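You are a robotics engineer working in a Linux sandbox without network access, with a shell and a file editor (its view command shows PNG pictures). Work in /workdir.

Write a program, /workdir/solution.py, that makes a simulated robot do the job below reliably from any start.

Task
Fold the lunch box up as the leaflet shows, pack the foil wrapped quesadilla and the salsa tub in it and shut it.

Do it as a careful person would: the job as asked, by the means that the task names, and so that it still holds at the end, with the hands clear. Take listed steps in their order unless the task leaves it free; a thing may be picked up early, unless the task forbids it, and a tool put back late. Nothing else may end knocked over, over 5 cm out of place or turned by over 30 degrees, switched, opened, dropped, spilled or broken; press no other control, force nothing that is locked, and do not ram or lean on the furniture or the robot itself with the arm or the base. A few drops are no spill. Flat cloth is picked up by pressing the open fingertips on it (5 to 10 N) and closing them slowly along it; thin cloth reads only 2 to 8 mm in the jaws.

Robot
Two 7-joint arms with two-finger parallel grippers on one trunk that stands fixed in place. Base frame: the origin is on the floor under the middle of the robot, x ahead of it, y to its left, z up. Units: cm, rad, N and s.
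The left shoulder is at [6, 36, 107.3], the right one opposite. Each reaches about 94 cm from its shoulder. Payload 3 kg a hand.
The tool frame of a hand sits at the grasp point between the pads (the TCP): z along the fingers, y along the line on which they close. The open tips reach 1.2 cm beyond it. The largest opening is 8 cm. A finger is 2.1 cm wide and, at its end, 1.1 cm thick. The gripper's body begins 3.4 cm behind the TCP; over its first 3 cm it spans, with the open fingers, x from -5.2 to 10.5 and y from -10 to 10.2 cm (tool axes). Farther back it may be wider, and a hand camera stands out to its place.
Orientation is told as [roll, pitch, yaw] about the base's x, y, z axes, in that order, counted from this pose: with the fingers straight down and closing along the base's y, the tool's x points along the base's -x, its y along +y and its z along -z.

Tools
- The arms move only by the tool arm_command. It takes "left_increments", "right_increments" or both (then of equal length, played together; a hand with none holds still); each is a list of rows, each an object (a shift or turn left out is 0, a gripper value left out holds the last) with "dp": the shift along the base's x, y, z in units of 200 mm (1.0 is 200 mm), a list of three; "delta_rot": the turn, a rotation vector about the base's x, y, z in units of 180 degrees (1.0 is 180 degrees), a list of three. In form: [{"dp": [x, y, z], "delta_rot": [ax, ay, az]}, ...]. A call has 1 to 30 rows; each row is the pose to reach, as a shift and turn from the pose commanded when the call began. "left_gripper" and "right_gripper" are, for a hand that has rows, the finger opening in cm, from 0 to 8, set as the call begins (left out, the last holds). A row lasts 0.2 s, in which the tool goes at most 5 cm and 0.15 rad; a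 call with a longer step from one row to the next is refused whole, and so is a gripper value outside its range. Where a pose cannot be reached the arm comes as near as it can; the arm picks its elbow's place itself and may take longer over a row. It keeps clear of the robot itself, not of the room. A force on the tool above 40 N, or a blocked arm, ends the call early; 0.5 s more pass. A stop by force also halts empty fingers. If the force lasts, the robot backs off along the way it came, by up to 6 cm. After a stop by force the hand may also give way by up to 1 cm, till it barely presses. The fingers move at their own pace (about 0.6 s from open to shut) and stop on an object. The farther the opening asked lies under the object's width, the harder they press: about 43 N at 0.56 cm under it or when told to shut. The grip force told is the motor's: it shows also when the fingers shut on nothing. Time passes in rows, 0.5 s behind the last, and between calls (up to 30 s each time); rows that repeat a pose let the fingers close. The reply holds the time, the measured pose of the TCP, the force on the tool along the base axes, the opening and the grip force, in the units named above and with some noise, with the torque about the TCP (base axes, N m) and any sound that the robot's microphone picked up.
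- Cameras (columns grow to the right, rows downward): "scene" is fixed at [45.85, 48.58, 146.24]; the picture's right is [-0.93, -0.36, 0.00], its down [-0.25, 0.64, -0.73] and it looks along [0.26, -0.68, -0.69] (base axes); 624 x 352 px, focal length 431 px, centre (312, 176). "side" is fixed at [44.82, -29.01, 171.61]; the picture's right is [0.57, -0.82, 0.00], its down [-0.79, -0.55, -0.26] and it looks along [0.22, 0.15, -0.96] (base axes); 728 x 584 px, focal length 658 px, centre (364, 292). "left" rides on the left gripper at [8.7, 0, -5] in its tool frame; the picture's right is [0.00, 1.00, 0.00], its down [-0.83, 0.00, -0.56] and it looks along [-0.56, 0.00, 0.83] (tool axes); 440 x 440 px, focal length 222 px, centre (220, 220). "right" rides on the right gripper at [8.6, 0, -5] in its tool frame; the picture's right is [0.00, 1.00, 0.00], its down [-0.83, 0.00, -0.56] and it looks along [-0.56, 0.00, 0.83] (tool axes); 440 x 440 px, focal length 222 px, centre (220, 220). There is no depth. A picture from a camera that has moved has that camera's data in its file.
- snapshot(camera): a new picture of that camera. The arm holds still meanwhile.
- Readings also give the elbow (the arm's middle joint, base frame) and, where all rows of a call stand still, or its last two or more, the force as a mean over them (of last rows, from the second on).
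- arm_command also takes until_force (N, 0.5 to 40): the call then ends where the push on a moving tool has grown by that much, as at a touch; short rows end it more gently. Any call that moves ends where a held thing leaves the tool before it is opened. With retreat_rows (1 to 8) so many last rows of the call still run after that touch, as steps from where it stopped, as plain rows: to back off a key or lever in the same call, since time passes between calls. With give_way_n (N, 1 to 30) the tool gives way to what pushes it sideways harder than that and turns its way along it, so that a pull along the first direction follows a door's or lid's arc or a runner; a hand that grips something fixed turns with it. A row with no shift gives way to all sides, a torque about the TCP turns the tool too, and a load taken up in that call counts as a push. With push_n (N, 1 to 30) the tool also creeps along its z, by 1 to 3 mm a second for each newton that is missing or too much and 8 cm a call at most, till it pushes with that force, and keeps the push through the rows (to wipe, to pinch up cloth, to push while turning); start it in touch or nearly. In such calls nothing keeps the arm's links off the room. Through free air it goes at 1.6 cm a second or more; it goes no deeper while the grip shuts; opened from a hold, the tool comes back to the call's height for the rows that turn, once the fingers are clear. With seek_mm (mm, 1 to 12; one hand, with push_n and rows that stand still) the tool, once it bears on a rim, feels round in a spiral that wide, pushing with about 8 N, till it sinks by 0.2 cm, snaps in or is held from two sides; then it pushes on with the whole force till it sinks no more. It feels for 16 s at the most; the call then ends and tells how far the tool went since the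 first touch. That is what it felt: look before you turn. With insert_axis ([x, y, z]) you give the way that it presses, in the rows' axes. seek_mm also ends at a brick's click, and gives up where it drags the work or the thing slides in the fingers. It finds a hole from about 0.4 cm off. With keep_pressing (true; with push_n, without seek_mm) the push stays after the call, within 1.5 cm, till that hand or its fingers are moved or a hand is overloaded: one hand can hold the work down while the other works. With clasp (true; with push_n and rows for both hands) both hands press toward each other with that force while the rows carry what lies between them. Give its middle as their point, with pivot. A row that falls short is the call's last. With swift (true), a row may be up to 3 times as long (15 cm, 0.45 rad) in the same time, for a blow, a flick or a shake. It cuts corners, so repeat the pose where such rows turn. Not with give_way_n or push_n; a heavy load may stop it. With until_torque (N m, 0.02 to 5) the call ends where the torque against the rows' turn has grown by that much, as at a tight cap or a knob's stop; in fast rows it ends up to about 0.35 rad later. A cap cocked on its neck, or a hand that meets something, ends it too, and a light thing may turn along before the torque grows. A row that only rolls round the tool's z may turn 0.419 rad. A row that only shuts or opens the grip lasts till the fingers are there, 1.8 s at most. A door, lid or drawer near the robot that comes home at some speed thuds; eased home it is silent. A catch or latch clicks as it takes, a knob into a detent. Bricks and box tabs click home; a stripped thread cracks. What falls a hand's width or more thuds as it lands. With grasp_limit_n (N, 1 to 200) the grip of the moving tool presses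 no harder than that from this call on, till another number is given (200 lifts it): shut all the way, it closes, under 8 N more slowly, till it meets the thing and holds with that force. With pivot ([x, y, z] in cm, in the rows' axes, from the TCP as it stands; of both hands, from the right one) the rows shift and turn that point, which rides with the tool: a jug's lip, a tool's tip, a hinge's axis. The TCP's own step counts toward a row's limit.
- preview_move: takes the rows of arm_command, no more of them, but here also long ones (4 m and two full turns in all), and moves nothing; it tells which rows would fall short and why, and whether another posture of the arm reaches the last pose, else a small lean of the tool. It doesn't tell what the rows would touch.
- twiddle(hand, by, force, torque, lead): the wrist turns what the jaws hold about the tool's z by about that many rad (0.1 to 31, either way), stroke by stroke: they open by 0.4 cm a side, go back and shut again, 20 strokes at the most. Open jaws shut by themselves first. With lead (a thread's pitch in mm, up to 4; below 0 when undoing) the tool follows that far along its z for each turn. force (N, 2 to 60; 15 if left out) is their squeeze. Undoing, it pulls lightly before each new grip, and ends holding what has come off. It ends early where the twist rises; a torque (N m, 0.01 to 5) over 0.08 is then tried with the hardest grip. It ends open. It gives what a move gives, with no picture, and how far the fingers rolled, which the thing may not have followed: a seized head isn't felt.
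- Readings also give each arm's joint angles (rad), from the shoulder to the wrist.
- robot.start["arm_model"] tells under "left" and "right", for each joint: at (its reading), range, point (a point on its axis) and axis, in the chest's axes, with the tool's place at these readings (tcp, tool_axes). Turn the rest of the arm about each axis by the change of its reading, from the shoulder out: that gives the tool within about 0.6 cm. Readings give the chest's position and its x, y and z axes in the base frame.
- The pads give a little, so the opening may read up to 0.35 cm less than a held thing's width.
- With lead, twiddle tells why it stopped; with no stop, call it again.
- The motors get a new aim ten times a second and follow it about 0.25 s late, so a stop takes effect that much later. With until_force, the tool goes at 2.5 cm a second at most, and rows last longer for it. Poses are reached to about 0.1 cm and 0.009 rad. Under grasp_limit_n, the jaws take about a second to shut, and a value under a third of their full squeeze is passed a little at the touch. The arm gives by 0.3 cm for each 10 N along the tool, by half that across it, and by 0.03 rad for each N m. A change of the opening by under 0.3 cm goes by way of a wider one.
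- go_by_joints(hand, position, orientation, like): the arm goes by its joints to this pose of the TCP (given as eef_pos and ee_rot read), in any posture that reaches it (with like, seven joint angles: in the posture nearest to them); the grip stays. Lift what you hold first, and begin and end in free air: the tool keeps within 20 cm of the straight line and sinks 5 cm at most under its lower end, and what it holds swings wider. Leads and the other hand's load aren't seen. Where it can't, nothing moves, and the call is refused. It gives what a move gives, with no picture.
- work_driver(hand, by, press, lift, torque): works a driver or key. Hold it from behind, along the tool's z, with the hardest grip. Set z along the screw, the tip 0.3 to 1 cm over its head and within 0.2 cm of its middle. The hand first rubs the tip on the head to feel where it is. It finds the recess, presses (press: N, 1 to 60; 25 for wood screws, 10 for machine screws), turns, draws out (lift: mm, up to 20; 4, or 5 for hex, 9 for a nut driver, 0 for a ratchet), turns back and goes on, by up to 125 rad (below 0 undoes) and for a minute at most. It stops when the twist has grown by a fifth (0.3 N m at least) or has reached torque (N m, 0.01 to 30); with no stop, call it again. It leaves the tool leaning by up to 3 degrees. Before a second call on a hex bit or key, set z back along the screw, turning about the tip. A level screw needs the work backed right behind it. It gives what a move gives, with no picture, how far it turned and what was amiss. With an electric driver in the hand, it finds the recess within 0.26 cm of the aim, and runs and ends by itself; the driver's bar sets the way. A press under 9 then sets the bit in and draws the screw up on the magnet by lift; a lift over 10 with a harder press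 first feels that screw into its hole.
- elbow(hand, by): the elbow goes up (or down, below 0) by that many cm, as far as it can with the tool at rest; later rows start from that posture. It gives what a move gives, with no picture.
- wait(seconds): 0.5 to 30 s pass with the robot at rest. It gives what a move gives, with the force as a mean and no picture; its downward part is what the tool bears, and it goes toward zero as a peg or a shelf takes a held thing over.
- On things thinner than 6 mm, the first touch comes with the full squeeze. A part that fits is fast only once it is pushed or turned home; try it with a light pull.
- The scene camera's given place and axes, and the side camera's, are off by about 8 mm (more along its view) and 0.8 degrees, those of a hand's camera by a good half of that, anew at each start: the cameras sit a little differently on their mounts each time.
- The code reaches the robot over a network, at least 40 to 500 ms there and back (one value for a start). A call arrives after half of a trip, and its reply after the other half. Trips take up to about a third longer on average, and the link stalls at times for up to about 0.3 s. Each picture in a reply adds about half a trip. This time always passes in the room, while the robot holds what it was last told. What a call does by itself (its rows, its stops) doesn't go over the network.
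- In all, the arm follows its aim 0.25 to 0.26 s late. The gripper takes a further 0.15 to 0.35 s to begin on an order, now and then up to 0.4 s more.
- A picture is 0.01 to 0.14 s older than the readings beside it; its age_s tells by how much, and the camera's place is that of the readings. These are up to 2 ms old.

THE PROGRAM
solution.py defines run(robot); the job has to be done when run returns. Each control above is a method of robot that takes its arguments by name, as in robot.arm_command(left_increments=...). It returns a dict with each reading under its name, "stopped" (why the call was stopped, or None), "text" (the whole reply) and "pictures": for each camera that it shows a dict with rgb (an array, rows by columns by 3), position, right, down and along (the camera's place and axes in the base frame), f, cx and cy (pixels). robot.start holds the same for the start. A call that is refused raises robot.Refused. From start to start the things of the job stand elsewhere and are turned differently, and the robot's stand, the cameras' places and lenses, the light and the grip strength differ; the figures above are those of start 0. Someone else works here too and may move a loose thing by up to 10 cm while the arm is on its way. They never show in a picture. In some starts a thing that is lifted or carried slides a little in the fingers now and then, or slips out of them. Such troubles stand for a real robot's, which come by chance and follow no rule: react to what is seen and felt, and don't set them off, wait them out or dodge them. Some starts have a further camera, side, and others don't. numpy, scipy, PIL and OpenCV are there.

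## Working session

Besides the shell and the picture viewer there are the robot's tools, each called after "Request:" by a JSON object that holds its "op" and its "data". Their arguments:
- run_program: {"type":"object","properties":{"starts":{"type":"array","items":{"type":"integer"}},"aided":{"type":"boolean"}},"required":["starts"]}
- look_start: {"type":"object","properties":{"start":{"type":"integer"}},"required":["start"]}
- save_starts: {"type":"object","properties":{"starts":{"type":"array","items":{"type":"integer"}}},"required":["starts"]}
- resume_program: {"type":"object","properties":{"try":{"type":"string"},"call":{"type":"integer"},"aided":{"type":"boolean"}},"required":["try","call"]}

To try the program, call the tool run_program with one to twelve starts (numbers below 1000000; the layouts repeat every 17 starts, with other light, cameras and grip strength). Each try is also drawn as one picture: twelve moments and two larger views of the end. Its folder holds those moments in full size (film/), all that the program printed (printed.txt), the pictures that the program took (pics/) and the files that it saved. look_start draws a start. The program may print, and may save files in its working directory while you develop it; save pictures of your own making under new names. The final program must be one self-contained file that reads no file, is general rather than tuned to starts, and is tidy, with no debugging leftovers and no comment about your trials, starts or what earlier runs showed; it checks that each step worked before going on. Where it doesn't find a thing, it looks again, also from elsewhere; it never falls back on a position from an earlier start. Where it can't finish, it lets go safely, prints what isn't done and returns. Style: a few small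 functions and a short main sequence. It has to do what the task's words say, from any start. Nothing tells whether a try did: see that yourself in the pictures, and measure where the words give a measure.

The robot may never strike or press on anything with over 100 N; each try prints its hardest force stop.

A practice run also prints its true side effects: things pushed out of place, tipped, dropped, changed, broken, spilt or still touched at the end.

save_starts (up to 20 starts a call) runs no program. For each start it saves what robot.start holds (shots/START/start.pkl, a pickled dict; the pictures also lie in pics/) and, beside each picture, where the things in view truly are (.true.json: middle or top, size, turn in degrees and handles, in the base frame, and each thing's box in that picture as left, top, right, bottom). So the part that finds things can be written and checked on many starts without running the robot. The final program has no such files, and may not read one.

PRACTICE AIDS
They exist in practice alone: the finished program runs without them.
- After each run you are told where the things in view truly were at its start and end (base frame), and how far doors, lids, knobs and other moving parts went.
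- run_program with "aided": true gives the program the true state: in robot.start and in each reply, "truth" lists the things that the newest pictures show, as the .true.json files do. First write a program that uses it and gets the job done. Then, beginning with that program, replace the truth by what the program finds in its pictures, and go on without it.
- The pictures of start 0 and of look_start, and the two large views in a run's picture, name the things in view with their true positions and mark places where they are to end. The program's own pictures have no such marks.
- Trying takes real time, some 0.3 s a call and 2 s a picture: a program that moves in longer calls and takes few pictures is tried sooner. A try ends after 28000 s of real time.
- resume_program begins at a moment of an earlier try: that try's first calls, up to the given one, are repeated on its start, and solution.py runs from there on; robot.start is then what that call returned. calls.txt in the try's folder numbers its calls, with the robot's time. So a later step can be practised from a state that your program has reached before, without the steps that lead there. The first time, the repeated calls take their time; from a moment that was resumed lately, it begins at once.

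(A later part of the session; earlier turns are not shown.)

```bash
cd /workdir && cp final_105.py solution.py && sed -n 335,425p src/d_steps.py && cat src/c_job.py
```

```text
def take_hold(job, arm, grip):
    (u, lean, fold, depth, *posture), frame = grip, job.frame(arm)
    first, via, gap = (fold, frame.axes @ (5, -5, 4), 3) if grip is LOCKED else (76, 3 * Z, 6)
    arm.fly(on_front(frame, u, lean, first, -1), via, gap, *posture)
    arm.reach(on_front(frame, u, lean, first, depth), step=2)
    if gap > 3:
        arm.stay(grip=3)
    grip_card(arm)
    arm.shift(max(arm.force[2] - 2, 0) / 33 * Z)
    job.holder, job.grip, job.box.folds['front'] = arm, grip, first
    swing_front(job, fold)


def carry_box(job, goal):
    start, (p, R) = job.box.frame, job.holder.aim
    end = goal.point(start.local(p)), goal.axes @ start.axes.T @ R
    job.holder.move((p + .4 * Z, R), goal.offset(end, .4 * Z), step=2.5, turn=.08)
    job.holder.move(end, step=.2)
    job.box.frame = goal


def hold_box(job, arm, grip, place):
    """Has the arm hold the box by its front wall at this place. Returns the box's frame for the other arm."""
    goal = job.at(*place)

    def off():
        return np.linalg.norm(job.box.frame.origin - goal.origin) + abs(wrap(job.box.frame.yaw - goal.yaw)) / 3
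    for _ in range(4):
        if (job.holder, job.grip) != (arm, grip):
            release(job)
            job.park(arm.other)
            job.look(arm, {crease: job.box.folds[crease] for crease in ('front', 'back')})
            take_hold(job, arm, grip if grip is LOCKED or off() < 4 else CARRYING)
        if off() > 2.5:
            carry_box(job, goal)
        if job.grip is grip:
            frame = job.look(arm.other, dict(back=job.box.folds['back']))
            if off() < 2.5:
                return frame
    raise Failed('the box does not stay at its place')


# For each angle of an ear: the hand's camera, lean and roll, and the finger's place along and up the ear.
BACK_EAR_PAD = ((-18, 5, -30, 0, 4.2, 2.8), (0, 0, -30, 0, 4.1, 2.8), (30, -15, -30, 8, 3.8, 2.7),
                (60, -65, -30, 15, 3.6, 2.7), (90, -75, -28, 20, 3.6, 2.8))
BACK_EAR = ((40, -80, -31, 12, 3.6, 2.8), (80, -88, -31, 14, 3.5, 2.8), (120, -95, -26, 20, 3.3, 3),
            (168, -98, -23, 23, 3.1, 3))
FRONT_EAR = ((0, -20, -22, 0, 3.3, 2.2),)
FRONT_EAR_LOCKED = ((0, -30, -22, 10, 3.3, 2.6), (70, -60, -22, 20, 3.3, 2.8))


def on_ear(job, arm, wall, a, table, gap=0.):
    camera, lean, roll, r, up = keyed(a, table)
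    k, fold = (1 if wall == 'back' else -1), job.box.folds[wall]
    if table is BACK_EAR:
        lean += .35 * (88 - fold) * np.clip(a / 60 - 1, 0, 1)
    contact = face(np.array([8, k * (5.27 + up * cosd(fold)), .15 + up * sind(fold)]), X, rot(X, k * fold) @ Z, a, r)
    return bearing(job.frame(arm), contact, hand(camera, lean, roll), gap, contact[1] if gap else None)


def start_back_ear(job, arm):
    """A pad reaches in behind the ear, under the lid's wing, and turns it out to where shut fingers can get at it."""
    frame = job.frame(arm)
    path = [on_ear(job, arm, 'back', a, BACK_EAR_PAD, 7) for a in (-18, *range(-10, 101, 10), *range(90, 49, -10))]
    arm.fly(frame.offset(path[0], (5, 0, 3)), 5 * Z, 7, elbow_out=4 - 6 * arm.side)
    arm.move(frame.offset(path[0], (2.5, 0, .5)), path[0], step=3)
    arm.move(*path[1:], frame.offset(path[-1], (2, 0, 5.5)), step=1.5)
    job.box.folds[arm.name + ' back ear'] = 50


def fold_ear(job, arm, wall, table, start, top, **posture):
    """Folds an ear over to top; it springs back to about half of that."""
    frame = job.frame(arm)
    path = [on_ear(job, arm, wall, a, table) for a in np.linspace(start, top, 16)]
    first = frame.offset(path[0], (0, -1.2 * (start == 0), 0))
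    arm.fly(frame.offset(first, (3, 0, 6)), grip=0, **posture)
    arm.move(frame.offset(first, (1, 0, 4)), first, step=3)
    arm.move(*path, *path[-3:], step=1.2)
    back = [on_ear(job, arm, wall, a, table) for a in np.linspace(top, .42 * top, 8)]
    arm.move(*back, frame.offset(back[-1], (1, 0, 5)), step=2.5)
    job.box.folds[f'{arm.name} {wall} ear'] = .51 * top


def on_flap(a, r, v):
    return face(np.array([8.33, v, .15]), X, Z, a, r)


def crease_flap(job, arm, folds, top):
    """The holder lifts the box so that a finger gets under the side flap's end, which is then folded up to top."""
    frame, holder, turn, usual = job.frame(arm), job.holder, hand(0, -28), job.box.folds['front']
    swing_front(job, folds[0])


# ---------------------------------------------------------------- keeping track of things

class Job(Rig):
    """The robot with what it knows of the table, the box, the side in it of each packed food, and what it holds."""

    def __init__(self, robot):
        super().__init__(robot)
        self.sight, self.box = Sight(), Thing('lunch box', lunch_box())
        self.quesadilla, self.tub = self.food = Thing('quesadilla', QUESADILLA), Thing('salsa tub', TUB)
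        self.pictures, self.packed = [], {}
        self.holder = self.grip = self.carried = self.edge = self.right_end = self.bare = None

    def call(self, control, **arguments):
        stopped, holder = super().call(control, **arguments), self.holder
        if holder and (holder.gap < .12 or f'{holder.name} hand): the held thing left' in (stopped or '')):
            self.holder = self.grip = None
            raise Failed('the box slipped out')
        return stopped

    def at(self, x, y):
        """The frame of a box that stands there, square to the robot."""
        return Frame((x, y, self.sight.table), -90)

    def frame(self, arm):
        return self.box.frame.of(arm)

    def snap(self, *arms, gap=0.):
        pictures = []
        for arm in arms:
            self.call('snapshot', camera=arm.name)
            pictures.append(Picture(self.reply['pictures'][arm.name], arm.name, gap))
        return pictures

    def survey(self):
        """Pictures the table all round from above."""
        def pose(arm, camera):
            return self.at(50, -10).of(arm).pose((19, 0, 28), hand(camera))
        for arm in self.arms:
            arm.fly(pose(arm, 270), grip=8)
        self.pictures = []
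        for camera in (200, 270, 450, 360):
            self.play({arm: [pose(arm, 360), pose(arm, camera)] if camera == 450 else [pose(arm, camera)]
                       for arm in self.arms})
            self.pictures += self.snap(*self.arms)

    def find_box(self, pictures, creases=(), spread=40, **options):
        box = self.box
        yaws = np.arange(-spread, spread, 4) + (box.frame.yaw if box.frame else 0)
        box.frame = self.sight.search(box, pictures, yaws)[1]
        check(self.sight.fit(box, pictures, creases, **options) > .5, 'the box is not in sight')

    def others(self, food):
        """The rest of the food that is known to lie on the table."""
        return [other for other in self.food if other.frame and other not in (food, *self.packed)]

    def find_food(self, food, pictures):
        """Searches all of the table that the right arm serves, except where the other things are."""
        panels = self.box.corners(self.box.frame, self.box.folds)
        blocked = [corners[0] for corners in panels if corners[..., 2].min() < self.sight.table + 1]
        blocked += [other.outline for other in self.others(food)]
        blocked += [rectangle(0, 120, 10, 60), rectangle(0, 120, -90, self.right_end), rectangle(0, self.edge, -90, 60)]
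        yaws, before, found = range(0, 360, 10) if food is self.quesadilla else [0], food.frame, []
        for _ in range(4):
            score, food.frame = self.sight.search(food, pictures, yaws, blocked)
            blocked.append(food.outline)
            found.append((self.sight.fit(food, pictures, reaches=(8, 5, 4)) * (score > .2), food.frame))
            if found[-1][0] > .75:
                break
        _, food.frame = max((.64, before), *found, key=lambda result: result[0])
        check(food.frame is not before, f'the {food.name} is not in sight')

    def find_in_box(self, food):
        """Tells whether the food has fallen into the part of the open box that should still be empty."""
        self.view(self.left, 17.5)
        frame = self.look(self.left, fly=False).of(self.right)
        side = self.packed.get(self.quesadilla, 0)
        place = self.sight.spot(*self.snap(self.left), frame, 1.4 if side < 0 else -3.9, -.7 if side > 0 else 8.4)
        if place is not None:
            food.frame = Frame((*place[:2], self.sight.table), 0)
        return place is not None

    def find_loose_food(self):
        """Finds the food that is not packed, and maps where the table would be bare without it."""
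        self.bare = np.uint8(self.sight.map(self.pictures, 0, like_wood) > .4)
        loose = [food for food in self.food if food not in self.packed]
        for food in loose:
            if not (food is loose[0] and self.box.folds['left inner'] and self.find_in_box(food)):
                self.find_food(food, [picture for picture in self.pictures if picture.camera == 'right'])
                self.sight.paint(self.bare, food.outline, 1)

    def park(self, arm):
        arm.fly(self.at(52, -10).of(arm).pose((23, 0, 23), hand(0)))

    def view(self, arm, u=15., rise=True):
        x, y, _ = self.box.frame.origin
        arm.fly(self.at(np.clip(x + 2, 44, 56), y).of(arm).pose((u, 0, 23), hand(0)), elbow_out=1 - arm.side, rise=rise)

    def look(self, arm, expected=None, folded=(), fly=True):
        """Measures where the box is and the creases for which an angle is expected, and checks the folded ones."""
        if fly:
            self.view(arm)
        box, pictures = self.box, self.snap(arm)
        box.folds.update(expected or {})
        check(self.sight.fit(box, pictures, list(expected or ())) > .5, 'the box is not as expected')
        for crease in folded:
            if not self.sight.shows_folded(box, pictures[0], crease):
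                box.folds[crease] = 0
                raise Failed(f'the {crease} is not folded')
        return self.frame(arm)
```

```bash
cd /workdir && ls runs | tail -30; for s in 103 113 109 102; do echo == $s; wc -l runs/105_start$s/calls.txt; ls runs/105_start$s/pics | tail -22 | tr '\n' ' '; echo; done; tail -50 runs/105_start103/calls.txt | cut -c1-200
```

```text
099_start82
100_start82
101_start82
102_start82
103_start82
104_start101
104_start83
104_start86
104_start87
104_start88
104_start89
104_start90
104_start91
104_start94
104_start95
104_start96
104_start97
105_start102
105_start103
105_start104
105_start105
105_start106
105_start107
105_start108
105_start109
105_start110
105_start111
105_start112
105_start113
106_start109
== 103
512 runs/105_start103/calls.txt
528_right.json 528_right.png 544_left.json 544_left.png 545_right.json 545_right.png 547_left.json 547_left.png 548_right.json 548_right.png 550_left.json 550_left.png 551_right.json 551_right.png 553_left.json 553_left.png 554_right.json 554_right.png 557_right.json 557_right.png 565_right.json 565_right.png 
== 113
509 runs/105_start113/calls.txt
527_right.json 527_right.png 540_left.json 540_left.png 541_right.json 541_right.png 543_left.json 543_left.png 544_right.json 544_right.png 546_left.json 546_left.png 547_right.json 547_right.png 549_left.json 549_left.png 550_right.json 550_right.png 553_right.json 553_right.png 561_right.json 561_right.png 
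== 109
580 runs/105_start109/calls.txt
600_right.json 600_right.png 602_left.json 602_left.png 603_right.json 603_right.png 616_left.json 616_left.png 617_right.json 617_right.png 619_left.json 619_left.png 620_right.json 620_right.png 622_left.json 622_left.png 623_right.json 623_right.png 625_left.json 625_left.png 626_right.json 626_right.png 
== 102
475 runs/105_start102/calls.txt
423_right.json 423_right.png 431_right.json 431_right.png 437_right.json 437_right.png 441_left.json 441_left.png 453_right.json 453_right.png 459_right.json 459_right.png 463_left.json 463_left.png 471_left.json 471_left.png 496_right.json 496_right.png 517_right.json 517_right.png 526_right.json 526_right.png 
463 753.6 s arm_command
464 755.0 s arm_command
465 756.0 s arm_command
466 757.4 s arm_command
467 758.3 s arm_command
468 759.7 s go_by_joints
469 759.8 s snapshot
470 762.3 s arm_command
471 763.7 s go_by_joints
472 764.5 s arm_command
473 767.9 s arm_command
474 769.3 s arm_command
475 770.7 s arm_command
476 772.6 s go_by_joints
477 772.7 s snapshot
478 775.7 s arm_command
479 776.7 s arm_command
480 777.9 s arm_command
481 779.7 s arm_command
482 780.7 s arm_command
483 781.9 s arm_command
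484 782.7 s arm_command
485 783.7 s arm_command
486 784.6 s arm_command
487 786.0 s arm_command
488 788.8 s go_by_joints
489 790.4 s arm_command
490 793.2 s go_by_joints
491 795.6 s arm_command
492 795.7 s snapshot
493 795.9 s snapshot
494 798.3 s arm_command
495 798.4 s snapshot
496 798.6 s snapshot
497 804.0 s arm_command
498 804.1 s snapshot
499 804.3 s snapshot
500 807.3 s arm_command
501 807.4 s snapshot
502 807.6 s snapshot
503 823.7 s go_by_joints
504 823.8 s snapshot
505 825.9 s arm_command
506 827.3 s go_by_joints
507 828.1 s arm_command
508 831.5 s arm_command
509 832.9 s arm_command
510 835.6 s arm_command
511 839.1 s go_by_joints
512 839.2 s snapshot
```

```bash
cd /workdir && cat src/b_sight.py
```

```text
# ---------------------------------------------------------------- shapes

def mirrored(half):
    return half + [(-u, v) for u, v in half[::-1]]


def rectangle(x0, x1, y0, y1):
    return np.array([(x0, y0), (x1, y0), (x1, y1), (x0, y1)])


def lunch_box():
    """Each panel's parent, a point and the direction of its crease, its outline in the flat blank and its faces."""
    panels = {
        'floor': (None, (0, 0), X, mirrored([(8.33, -5.27), (8.33, 5.27)])),
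        'front': ('floor', (0, -5.27), -X, mirrored([(8, -10.25), (8, -5.27)])),
        'back': ('floor', (0, 5.27), X, mirrored([(8, 5.27), (8, 10.33)])),
        'lid': ('back', (0, 10.33), X, mirrored([(7.2, 10.33), (7.2, 20.5)])),
        'tuck': ('lid', (0, 20.5), X, mirrored([(6.7, 20.5), (6.7, 23.2), (6.1, 24.45), (4.8, 25)]))}
    ear = [(8, 5.55), (12.5, 5.55), (12.87, 5.95), (12.87, 8.55), (10.4, 10.05), (8, 10.2)]
    wing = [(7.2, 10.55), (8.65, 10.95), (10.1, 12.65), (11.4, 15), (11.4, 18.55), (7.2, 19.9)]
    for side, k in (('left ', -1), ('right ', 1)):
        for name, parent, crease, outline in (
                ('side', 'floor', 8.33, [(8.33, -5.4), (13.43, -5.4), (13.43, 5.4), (8.33, 5.4)]),
                ('rim', side + 'side', 13.43, [(13.43, -5.05), (14.11, -5.05), (14.11, 5.05), (13.43, 5.05)]),
                ('inner', side + 'rim', 14.11, [(14.11, -5.05), (19.15, -4.7), (19.15, 4.7), (14.11, 5.05)]),
                ('front ear', 'front', 8, [(u, -v) for u, v in ear]),
                ('back ear', 'back', 8, ear),
                ('wing', 'lid', 7.2, wing)):
            panels[side + name] = (parent, (k * crease, 0), -k * Y, [(k * u, v) for u, v in outline])
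    return {name: (*panel, (0, .3)) for name, panel in panels.items()}


def lying(outline, faces):
    return {'floor': (None, (0, 0), X, outline, faces)}


class Thing:
    """A thing of convex panels, where it is believed to be and how far each crease is folded."""

    def __init__(self, name, panels, frame=None):
        self.name, self.panels, self.frame = name, panels, frame
        self.folds, self.height = dict.fromkeys(panels, 0.), panels['floor'][-1][1]

    def corners(self, frame, folds):
        """For each panel, the corners of its two faces."""
        placed, result = {None: (frame.origin, frame.axes)}, []
        for name, (parent, crease, axis, outline, faces) in self.panels.items():
            (p, R), turn, pivot = placed[parent], rot(axis, folds[name]), np.array([*crease, .15])
            p, R = placed[name] = p + R @ (pivot - turn @ pivot), R @ turn
            result.append(p + np.array([[(u, v, w) for u, v in outline] for w in faces]) @ R.T)
        return result

    @property
    def outline(self):
        return self.corners(self.frame, self.folds)[0][0]


TUB = lying([(2.1 * cosd(a), 2.1 * sind(a)) for a in range(0, 360, 20)], (1.7, 2))
QUESADILLA = lying([(4.4 * cosd(a), 4.6 * sind(a) - 2.3) for a in range(0, 181, 20)], (1.3, 1.7))


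# ---------------------------------------------------------------- sight

class Picture:
    """A hand camera's picture as warmth: 1 on the table's wood, 0 on white card or foil."""

    def __init__(self, data, camera, gap=0.):
        self.camera, self.gap, self.place, self.focal = camera, gap, np.array(data['position']), data['f']
        self.axes = np.array([data['right'], data['down'], data['along']])
        self.centre = np.array([data['cx'], data['cy']]) - .5
        red, green, blue = cv2.split(np.log(cv2.GaussianBlur(np.float32(data['rgb']), (0, 0), .7) + 6))
        self.colour, self.shade = red - blue, (red + green + blue) / 3

    def pixels(self, points, error):
        """Projects points; error is the camera's shift and small turn on its mount."""
        seen = (points - self.place) @ self.axes.T
        seen = seen + error[:3] + np.cross(np.radians(error[3:]), seen)
        return self.centre + self.focal * seen[..., :2] / np.maximum(seen[..., 2:], .1)

    def warmth(self, pixels, wood):
        """NaN outside the picture and where the hand's own fingers may be."""
        x, y = np.float32(np.moveaxis(pixels, -1, 0))
        colour = cv2.remap(self.colour, x, y, cv2.INTER_LINEAR)
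        aside = abs(x - self.centre[0])
        lowest = self.centre[1] + self.focal * np.where(aside < .043 * self.gap * self.focal, .75, .3)
        inside = (aside < self.centre[0] - 1) & (y > 1) & (y < lowest)
        return np.where(inside, 1 + (colour - wood) / .4, np.nan)


def like_wood(warmth):
    return 1.5 - 2.5 * abs(warmth - 1)


class Sight:
    """Finds things by their outlines against the wood, and learns how the cameras sit on the hands."""

    CELL = .4

    def __init__(self):
        self.error = dict(left=np.zeros(6), right=np.zeros(6))
        self.wood, self.table = {}, 74.
        self.xs, self.ys = np.arange(10, 100, self.CELL), np.arange(-80, 45, self.CELL)

    def learn_wood(self, pictures):
        for camera in self.error:
            colours = np.array([p.colour[:len(p.colour) * 2 // 3] for p in pictures if p.camera == camera])
            counts, bins = np.histogram(colours, 50, (.2, .7))
            peak = bins[np.convolve(counts, np.ones(9), 'same').argmax()]
            self.wood[camera] = np.median(colours[abs(colours - peak) < .1])

    def map(self, pictures, height, measure):
        """A measure of the warmth all over a level plane, averaged over the pictures with the nearest foremost."""
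        grid = np.stack(np.broadcast_arrays(self.xs[:, None], self.ys, self.table + height), -1)
        warmth = np.array([p.warmth(p.pixels(grid, self.error[p.camera]), self.wood[p.camera]) for p in pictures])
        weights = np.isfinite(warmth) * [(np.linalg.norm(grid - p.place, axis=2) / 40) ** -6 for p in pictures]
        return np.float32(np.nansum(weights * measure(warmth).clip(0, 1), 0) / (weights.sum(0) + 1e-3))

    def table_sides(self, pictures):
        """The x of the table's front edge and the y of its right end."""
        bare = self.map(pictures, 0, like_wood)
        rise = np.r_[-np.ones(5), np.ones(5)]
        front = np.correlate(bare[:, abs(self.ys) < 35].mean(1), rise, 'same')[self.xs < 55].argmax()
        right = np.correlate(bare[front:front + 75].mean(0), rise, 'same')[self.ys < -35].argmax()
        return self.xs[front] - self.CELL / 2, self.ys[right] - self.CELL / 2

    def search(self, thing, pictures, yaws, blocked=()):
        """The best match of the thing's footprint on the whole table, as score and frame."""
        large = len(thing.panels) > 1
        pale = self.map(pictures, thing.height, lambda warmth: 1.5 - 2 * warmth if large else .65 - .7 * warmth)
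        for outline in blocked:
            cv2.fillConvexPoly(pale, self.cells(outline), 0, shift=4)
        best, half = (-1, None), 70 if large else 20
        for yaw in yaws:
            inside = np.zeros((2 * half + 1,) * 2, np.float32)
            for corners in thing.corners(Frame((0, 0, 0), yaw), thing.folds):
                if corners[..., 2].max() < 2.5:
                    cv2.fillConvexPoly(inside, self.cells(corners[0], -half * self.CELL), 1, shift=4)
            ring = cv2.dilate(inside, cv2.getStructuringElement(cv2.MORPH_ELLIPSE, (5, 5))) - inside
            score = cv2.filter2D(pale, -1, inside / inside.sum() - ring / ring.sum())
            i, j = np.unravel_index(score.argmax(), score.shape)
            if score[i, j] > best[0]:
                best = score[i, j], Frame((self.xs[i], self.ys[j], self.table), yaw)
        return best

    def fills_outline(self, thing, picture):
        """Tells whether the top of a lying thing shows pale all over where it is believed to be."""
        top = thing.corners(thing.frame, thing.folds)[0][1]
        points = top.mean(0) + np.linspace(.4, .9, 6)[:, None, None] * (top - top.mean(0))
        warmth = picture.warmth(picture.pixels(points, self.error[picture.camera]), self.wood[picture.camera])
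        return (warmth < .6).sum() > .85 * np.isfinite(warmth).sum()

    def spot(self, picture, frame, first, last):
        """The place on the box's floor, between these u, where a thing breaks the card's even shade, or None."""
        places = frame.point(np.moveaxis(np.mgrid[first:last:.25, -3.25:3.3:.25, 1.1:2], 0, -1)[:, :, 0])
        x, y = np.float32(np.moveaxis(picture.pixels(places, self.error[picture.camera]), -1, 0))
        grain = abs(cv2.Sobel(cv2.remap(picture.shade, x, y, cv2.INTER_LINEAR), -1, 1, 1))
        grain = cv2.GaussianBlur(np.clip(grain / .032 - .25, 0, 1), (0, 0), 5, borderType=cv2.BORDER_CONSTANT)
        weights = np.maximum(grain - .5 * grain.max(), 0)
        return np.average(places.reshape(-1, 3), 0, weights.ravel()) if grain.max() > .33 else None

    def paint(self, image, outline, value):
        """Fills an outline on a map, with a margin."""
        cv2.fillConvexPoly(image, self.cells(outline), value, shift=4)
        cv2.polylines(image, [self.cells(outline)], True, value, 7, shift=4)

    def cells(self, points, corner=None):
        return np.int32(16 * (points[:, :2] - (corner or (self.xs[0], self.ys[0])))[:, ::-1] / self.CELL)

    def edges(self, corners, picture, reach):
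        """Pairs points on the expected outline with the nearest change from card to wood across it."""
        polygons = [picture.pixels(c, self.error[picture.camera]).clip(-3000, 3000) for c in corners]
        covered, samples, first = np.zeros(picture.colour.shape, np.uint8), [], 0
        for solid, polygon in zip(corners, polygons):
            cv2.fillConvexPoly(covered, cv2.convexHull(np.int32(16 * polygon.reshape(-1, 2))), 1, shift=4)
            count = solid.shape[1]
            for a, b in zip(range(count), np.roll(range(count), -1)):
                along = polygon[1, b] - polygon[1, a]
                normal = np.array([along[1], -along[0]]) / (np.linalg.norm(along) + 1e-9)
                normal *= np.sign(normal @ (polygon[1, a] - polygon[1].mean(0)))
                face = first + count * int(normal @ (polygon[1, a] - polygon[0, a]) > 0)
                number = 1 + int(min(np.linalg.norm(solid[0, b] - solid[0, a]) / .6, np.linalg.norm(along) / 3))
                samples += [(face + a, face + b, (i + .5) / number, *normal) for i in range(number)]
            first += 2 * count
        samples = np.reshape(samples, (-1, 5))
        at, normals = picture.pixels(on_edges(corners, samples), self.error[picture.camera]), samples[:, 3:]
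        offsets = np.arange(-reach - 2, reach + 2.1, .5)
        lines = np.float32(at[:, None] + normals[:, None] * offsets[:, None])
        profile = picture.warmth(lines, self.wood[picture.camera]).clip(-.4, 1.2)
        hidden = cv2.remap(covered, lines[..., 0], lines[..., 1], cv2.INTER_NEAREST)[:, abs(offsets - 3) < 1.1].any(1)
        visible = ~hidden & np.isfinite(profile[:, abs(offsets) < 3]).all(1)
        rise = np.nan_to_num(np.diff(profile))
        step = cv2.filter2D(rise, -1, np.array([[.3, .7, 1, 1, 1, 1, 1, .7, .3]]), borderType=cv2.BORDER_CONSTANT)
        middles = offsets[1:] - .25
        peak = (step - .15 * abs(middles) / reach).argmax(1)
        weights = np.maximum(rise, 0) * (abs(middles - middles[peak, None]) < 2.1) + 1e-9
        found = visible & (step[np.arange(len(peak)), peak] > .2)
        targets = (at * normals).sum(1) + weights @ middles / weights.sum(1)
        return samples[found], targets[found], visible.sum()

    def fit(self, thing, pictures, creases=(), reaches=(16, 8, 4, 3), calibrate=False):
        """Moves the thing and these creases onto the pictured outline. Returns the share of it that matches."""
        frame, folds = thing.frame, thing.folds
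        first = np.r_[frame.origin[:2], frame.yaw, [folds[c] for c in creases]]
        doubt = np.r_[3, 3, 10, [15] * len(creases)]
        if calibrate:
            first, doubt = np.r_[first, np.zeros(12)], np.r_[doubt, [.35] * 12]

        def place(x):
            if calibrate:
                self.error = dict(left=x[-12:-6], right=x[-6:])
            thing.frame, thing.folds = Frame((*x[:2], self.table), x[2]), {**folds, **dict(zip(creases, x[3:]))}
            return thing.corners(thing.frame, thing.folds)

        def misfit(x):
            corners = place(x)
            errors = [(p.pixels(on_edges(corners, samples), self.error[p.camera]) * samples[:, 3:]).sum(1) - targets
                      for p, (samples, targets, _) in zip(pictures, pairs)]
            return np.concatenate(errors + [(x - first) / doubt])
        x = first
        for reach in reaches:
            corners = place(x)
            pairs = [self.edges(corners, p, reach) for p in pictures]
            x = least_squares(misfit, x, loss='cauchy', f_scale=reach / 4, x_scale=doubt, max_nfev=8).x
            x = x.clip(first - 4 * doubt, first + 4 * doubt)
        slack = np.repeat([1 + .15 * p.focal / np.linalg.norm(p.place - frame.origin) for p in pictures],
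                          [len(samples) for samples, _, _ in pairs])
        return (abs(misfit(x)[:-len(x)]) < slack).sum() / (6 + sum(visible for _, _, visible in pairs))

    def shows_folded(self, thing, picture, crease):
        """Tells whether the picture agrees better with the crease folded, as believed, than with it flat."""
        def agreement(folds):
            samples, _, visible = self.edges(thing.corners(thing.frame, folds), picture, 3)
            return 2 * len(samples) - visible
        return agreement(thing.folds) > agreement({**thing.folds, crease: 0})

    def best_fit(self, thing, pictures, creases, guesses):
        """Fits the thing from each guess at its frame and folds, till one matches well. The first wins a near tie."""
        results = []
        for thing.frame, thing.folds in guesses:
            results.append((self.fit(thing, pictures, creases) + .03 * (not results), thing.frame, thing.folds))
            if results[-1][0] > .87:
                break
        match, thing.frame, thing.folds = max(results, key=lambda result: result[0])
        return match

    def find_again(self, thing, pictures, creases):
        """Tries other angles for these creases, then other places nearby. Tells whether it found the thing."""
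        frame, folds = thing.frame, thing.folds
        shifts = sorted(product(range(-8, 9, 4), range(-8, 9, 4), [0]), key=np.linalg.norm)
        places = [Frame(frame.origin + shift, frame.yaw + turn) for turn in (0, -20, 20) for shift in shifts]
        for tried in (places[:1], places):
            self.best_fit(thing, pictures[-2:], (), [(place, folds) for place in tried])
            for crease in creases:
                guesses = [(thing.frame, {**thing.folds, crease: a}) for a in (thing.folds[crease], 10, 35, 60, 85)]
                match = self.best_fit(thing, pictures, [crease], guesses)
            if match > .6:
                return True
        thing.frame, thing.folds = frame, folds
        return False


def on_edges(corners, samples):
    """The points that samples name by two corners and a fraction of the way between them."""
    points = np.vstack([c.reshape(-1, 3) for c in corners])
    start, end = points[samples[:, :2].T.astype(int)]
    return start + samples[:, 2:3] * (end - start)
```

```bash
cd /workdir && ls runs/105_start103/pics | grep png | tail -18 | tr '\n' ' '; ls runs/105_start113/pics | grep png | tail -18 | tr '\n' ' '; ls runs/105_start103; cat src/probe.py; cat mkd.sh res.sh st.sh ov.sh
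```

```text
444_left.png 456_right.png 462_right.png 466_left.png 474_left.png 499_right.png 520_right.png 528_right.png 544_left.png 545_right.png 547_left.png 548_right.png 550_left.png 551_right.png 553_left.png 554_right.png 557_right.png 565_right.png 509_left.png 510_right.png 512_left.png 513_right.png 515_left.png 516_right.png 518_right.png 527_right.png 540_left.png 541_right.png 543_left.png 544_right.png 546_left.png 547_right.png 549_left.png 550_right.png 553_right.png 561_right.png calls.txt
film
film.png
pics
printed.txt
solution.py


# ---------------------------------------------------------------- DEV PROBE
import pickle, sys
np.set_printoptions(precision=2, suppress=True, linewidth=200)
LOG = open('log.txt', 'w'); TRUTH = {}; FRESH = set(); COUNT = [0]; LAST = {}
def say(*a): print(*a, file=LOG, flush=True)
def note(r):
    t = r.get('truth')
    if t:
        if isinstance(t, dict): t = t.get('things', t)
        TRUTH.update({x['name']: x for x in t}); FRESH.clear(); FRESH.update(x['name'] for x in t)
def abbr(n): return ''.join(w[0] for w in n[10:].split()).upper() if n != 'lunch box lid' else 'LID'
def truebox(): t = TRUTH['lunch box']; return Frame([*t['centre'][:2], 74.], t['yaw'])
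def angles():
    if 'lunch box' not in TRUTH: return ''
    b = TRUTH['lunch box']
    return ' '.join(f"{abbr(n)}={t['now']:.0f}{'' if n in FRESH else '?'}" for n, t in sorted(TRUTH.items()) if 'now' in t and abs(t['now']) > 1.5) + f" @{b['centre'][0]},{b['centre'][1]},{b['yaw']:.0f}" + (f" tilt{b['tilt']}" if b['tilt'] else '') + foods()
def foods():
    o = ''
    for n, k in (('foil wrapped quesadilla', 'Q'), ('salsa tub', 'T')):
        if n in FRESH:
            l = truebox().local(np.array(TRUTH[n]['centre']))
            if abs(l[0]) < 9 and abs(l[1]) < 7: o += f' {k}({l[0]:.1f},{l[1]:.1f},{l[2]:.1f})'
            elif STEP[0] in (1, 2, 12, 13): o += f" {k}{TRUTH[n]['centre']}{TRUTH[n]['yaw']:.0f}"
    return o
def caller():
    f = sys._getframe(2)
    while f.f_back and (f.f_code.co_qualname.startswith(('Rig.', 'Arm.', '_', 'Job.call', 'Job.snap', 'Job.look', 'Job.view', 'Job.park', 'Job.find', 'grip_card', 'lift_off', 'stand_on', 'carry_food')) or f.f_code.co_name[0] == '<'): f = f.f_back
    return f'{f.f_code.co_name}:{f.f_lineno-f.f_code.co_firstlineno}'
_call0 = Rig.call
def _call(self, control, **a):
    if not COUNT[0]: note(self.robot.start)
    where = caller()
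    try: stopped = _call0(self, control, **a)
    except Failed as e: say('   REFUSED', where, str(e)[:300]); raise
    COUNT[0] += 1; r = self.reply; note(r); o = f'[{COUNT[0]}] {where}'; f = lambda v, n=2: ' '.join(f'{x:.{n}f}' for x in v)
    for arm in self.arms:
        p, F = arm.pose[0], arm.force
        if arm.name in LAST and np.linalg.norm(p-LAST[arm.name][0]) < .05 and np.linalg.norm(F) < 2.5 and abs(arm.gap-LAST[arm.name][1]) < .2: continue
        LAST[arm.name] = p, arm.gap
        if 'lunch box' in TRUTH: B = truebox().of(arm); p, F = B.local(p), F @ B.axes
        o += f' {arm.name[0]}[{f(p, 1)}] F[{f(F, 1)}] g{arm.gap:.2f}'
        q = arm.reading('joint angles')
        if abs(q[4]) > 2.4 or q[5] < -.45: o += f' q[{f(q, 1)}]'
    extra = [l for l in r['text'].split('\n') if ':' not in l[:22] and not l.startswith(('left_', 'right_', 'stops so far')) and 'joints allow' not in l and l]
    say(o, '|', angles(), *re.findall('heard.*', r['text']))
    if stopped: say('   STOP', stopped[:130], '|', ' '.join(extra)[len(stopped):][:300], *[f(arm.reading('joint angles'), 1) for arm in self.arms if 'blocked' in stopped])
    elif extra and control == 'arm_command': say('   NOTE', ' '.join(extra)[:300])
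    if control == 'snapshot':
        keep = {k: v for k, v in r.items() if k not in ('text', 'truth', 'pictures')}
        pickle.dump(dict(where=where, picture=r['pictures'][a['camera']], camera=a['camera'], reply=keep, truth=dict(TRUTH), fresh=set(FRESH)), open(f'look{COUNT[0]:03d}.pkl', 'wb'))
    return stopped
Rig.call = _call

OVERRIDE = False; RETRY = True
NAMES={'front':'front wall','back':'back wall','lid':'lid','tuck':'tuck flap',**{f'{s} {a}':f'{s} {b}' for s in('left','right') for a,b in (('side','outer wall'),('rim','wall top'),('inner','inner wall'),('front ear','front ear'),('back ear','back ear'),('wing','lid wing'))}}
def truefold(c): return TRUTH.get('lunch box '+NAMES[c], {}).get('now', 0.)
_fit0 = Sight.fit
def _fit(self, thing, pictures, creases=(), **k):
    if sys._getframe(1).f_code.co_name == 'best_fit': return _fit0(self, thing, pictures, creases, **k)
    prior = dict(frame=(*thing.frame.origin, thing.frame.yaw), folds=dict(thing.folds), creases=list(creases), error=dict(self.error), wood=dict(self.wood), table=self.table, thing=thing.name, options=k)
    pickle.dump(prior, open(f'fit{COUNT[0]:03d}_{thing.name[:4]}.pkl', 'wb'))
    q = _fit0(self, thing, pictures, creases, **k); n = {'quesadilla': 'foil wrapped quesadilla'}.get(thing.name, thing.name); t = TRUTH.get(n)
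    o = f'   FIT {caller()} {thing.name} q={q:.2f}'
    if t:
        B = Frame([*t['centre'][:2], 74.], t['yaw']); o += f" err {B.local(thing.frame.origin)} {wrap(thing.frame.yaw-B.yaw):.1f}{'' if n in FRESH else '?'} prior {B.local(np.array(prior['frame'][:3]))[:2]}"
        o += ''.join(f' {c} {thing.folds[c]:.0f}/{truefold(c):.0f}' for c in creases)
        if OVERRIDE and n == 'lunch box' and len(pictures) == 1:
            thing.frame = Frame([*t['centre'][:2], self.table], t['yaw']); thing.folds.update({c: truefold(c) for c in creases}); q = .9
    else: o += f' at {thing.frame.origin} {wrap(thing.frame.yaw):.0f} ' + ''.join(f' {c} {thing.folds[c]:.0f}' for c in creases)
    say(o); return q
Sight.fit = _fit
_again0 = Sight.find_again
def _again(self, thing, pictures, creases):
    pickle.dump(dict(frame=(*thing.frame.origin, thing.frame.yaw), folds=dict(thing.folds), creases=list(creases), error=dict(self.error), wood=dict(self.wood), table=self.table, thing=thing.name, options={}), open(f'fit{COUNT[0]:03d}_lunc.pkl', 'wb'))
    ok = _again0(self, thing, pictures, creases); B = truebox()
    say('   FIT recover lunch box', ok, B.local(thing.frame.origin), round(wrap(thing.frame.yaw-B.yaw)), *[f'{c} {thing.folds[c]:.0f}/{truefold(c):.0f}' for c in creases]); return ok
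Sight.find_again = _again
_Failed0 = Failed.__init__
def _Failed(self, *a): _Failed0(self, *a); say('   FAILED', caller(), str(a[0])[:200])
Failed.__init__ = _Failed
_attempt0 = attempt
STATE = None; STEP = [-1]; LAST_STEP = 99
def fr(f): return None if f is None else (*map(float, f.origin), float(f.yaw))
def state_of(job):
    S = job.sight
    return dict(step=STEP[0], call=COUNT[0], error={k: v.tolist() for k, v in S.error.items()}, wood={k: float(v) for k, v in S.wood.items()}, table=float(S.table),
                box=fr(job.box.frame), folds={k: float(v) for k, v in job.box.folds.items()}, food=[fr(f.frame) for f in job.food], edge=job.edge and float(job.edge), right_end=job.right_end and float(job.right_end),
                holder=job.holder and job.holder.name, grip=next((n for n in ('CARRYING', 'LEANING', 'UPRIGHT', 'LOCKED') if globals()[n] is job.grip), None), packed=len(job.packed),
                aims={a.name: (a.aim[0].tolist(), a.aim[1].tolist()) for a in job.arms}, readings={k: np.asarray(v).tolist() for k, v in job.reply.items() if k.startswith(('left_', 'right_'))})
def restore(job, s):
    S = job.sight; S.error = {k: np.array(v) for k, v in s['error'].items()}; S.wood, S.table = s['wood'], s['table']; F = lambda f: Frame(f[:3], f[3])
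    job.box.frame = F(s['box']); job.box.folds.update(s['folds']); job.edge, job.right_end = s['edge'], s['right_end']
    for f, x in zip(job.food, s['food']): f.frame = F(x)
    job.holder = s['holder'] and getattr(job, s['holder']); job.grip = s['grip'] and globals()[s['grip']]; job.packed = dict(zip(job.food[:s['packed']], (1, -1))); COUNT[0] = s['call']
    for a in job.arms: a.aim = tuple(map(np.array, s['aims'][a.name]))
    note(job.robot.start); job.bare = np.uint8((S.xs[:, None] > job.edge) & (S.xs[:, None] < 68) & (S.ys > job.right_end))
_Rig0 = Rig.__init__
def _Rig(self, robot):
    if STATE:
        robot.start = {**STATE['readings'], 'time_s': 0, 'arm_model': STATE['arm_model'], 'chest position': [0, 0, 107.3], **robot.start}
    _Rig0(self, robot)
Rig.__init__ = _Rig
def attempt(job, step, *a):
    STEP[0] += 1
    if STATE and STEP[0] < STATE['step'] or STEP[0] > LAST_STEP: return
    if STATE and STEP[0] == STATE['step']: restore(job, STATE)
    open(f'state{STEP[0]:02d}.txt', 'w').write(repr({**state_of(job), 'arm_model': job.robot.start['arm_model']}))
    say('==', STEP[0], step.__name__, 't', job.reply['time_s'])
    if RETRY: return _attempt0(job, step, *a)
    try: step(job, *a)
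    except Failed as e: return e
#!/bin/bash
cd /workdir; ./mk2.sh src/a_core.py src/b_sight.py src/c_job.py src/d_steps.py src/probe.py "$@"
#!/bin/bash
# res.sh RUN STEP [LAST_STEP] [extra files]: build a dev solution that starts at that step of that run
cd /workdir; (echo "STATE = $(cat runs/$1/state$(printf %02d $2).txt)"; echo "LAST_STEP = ${3:-99}") > /tmp/state.py; ./mkd.sh /tmp/state.py "${@:4}"; grep -o "'call': [0-9]*" /tmp/state.py
#!/bin/bash
# st.sh RUN STEP [grep pattern]: that step's log, compact
sed -n "/^== $2 /,/^== $(($2+1)) /p" /workdir/runs/$1/log.txt | grep -E "${3:-.}" | sed -E "${4:-}" | sed -E 's/\?//g; s/the commanded pose.*//' | cut -c1-230
#!/bin/bash
# ov.sh RUNNO: overview of all starts of a run
for d in /workdir/runs/$1_start*; do echo "#### $(basename $d): $(tail -1 $d/printed.txt | cut -c1-110)"
awk '/^==/{s=$2" "$3} /^\[/{n=$1; last=$0} /FAILED|STOP|REFUSED|FIT recover lunch/{ if ($0 !~ /force on the tool changed/ && $0 !~ /FAILED.*stopped in row/) print "   ", s, n, substr($0,4,120)} END{sub(/.*\| /,"",last); gsub(/\?/,"",last); print "    END", n, last}' $d/log.txt | cut -c1-190 | head -${2:-9}; done
```

```bash
cd /workdir && python3 -c "
from PIL import Image
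fs=['103/pics/520_right','103/pics/528_right','103/pics/565_right','113/pics/518_right','113/pics/527_right','113/pics/561_right']
W=Image.new('RGB',(440*3,880))
for i,f in enumerate(fs): W.paste(Image.open('runs/105_start'+f+'.png'),(440*(i%3),440*(i//3)))
W.save('/tmp/v1.png')"; ls runs/105_start113/pics | grep png | tail -40 | tr '\n' ' '; sed -n 425,480p runs/105_start113/calls.txt | awk '{printf "%s %s | ", $1, $4}'
```

```text
261_left.png 263_left.png 276_right.png 305_right.png 316_left.png 335_left.png 349_left.png 351_left.png 377_left.png 388_right.png 397_right.png 402_right.png 406_left.png 419_right.png 424_right.png 428_left.png 436_left.png 462_right.png 482_right.png 490_right.png 506_left.png 507_right.png 509_left.png 510_right.png 512_left.png 513_right.png 515_left.png 516_right.png 518_right.png 527_right.png 540_left.png 541_right.png 543_left.png 544_right.png 546_left.png 547_right.png 549_left.png 550_right.png 553_right.png 561_right.png 425 arm_command | 426 arm_command | 427 arm_command | 428 arm_command | 429 arm_command | 430 arm_command | 431 arm_command | 432 go_by_joints | 433 snapshot | 434 arm_command | 435 go_by_joints | 436 arm_command | 437 arm_command | 438 arm_command | 439 arm_command | 440 go_by_joints | 441 snapshot | 442 arm_command | 443 arm_command | 444 arm_command | 445 arm_command | 446 arm_command | 447 arm_command | 448 arm_command | 449 arm_command | 450 arm_command | 451 arm_command | 452 go_by_joints | 453 arm_command | 454 go_by_joints | 455 arm_command | 456 snapshot | 457 snapshot | 458 arm_command | 459 snapshot | 460 snapshot | 461 arm_command | 462 snapshot | 463 snapshot | 464 arm_command | 465 snapshot | 466 snapshot | 467 go_by_joints | 468 snapshot | 469 arm_command | 470 go_by_joints | 471 arm_command | 472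 arm_command | 473 arm_command | 474 arm_command | 475 go_by_joints | 476 snapshot | 477 arm_command | 478 arm_command | 479 arm_command | 480 arm_command | 
```

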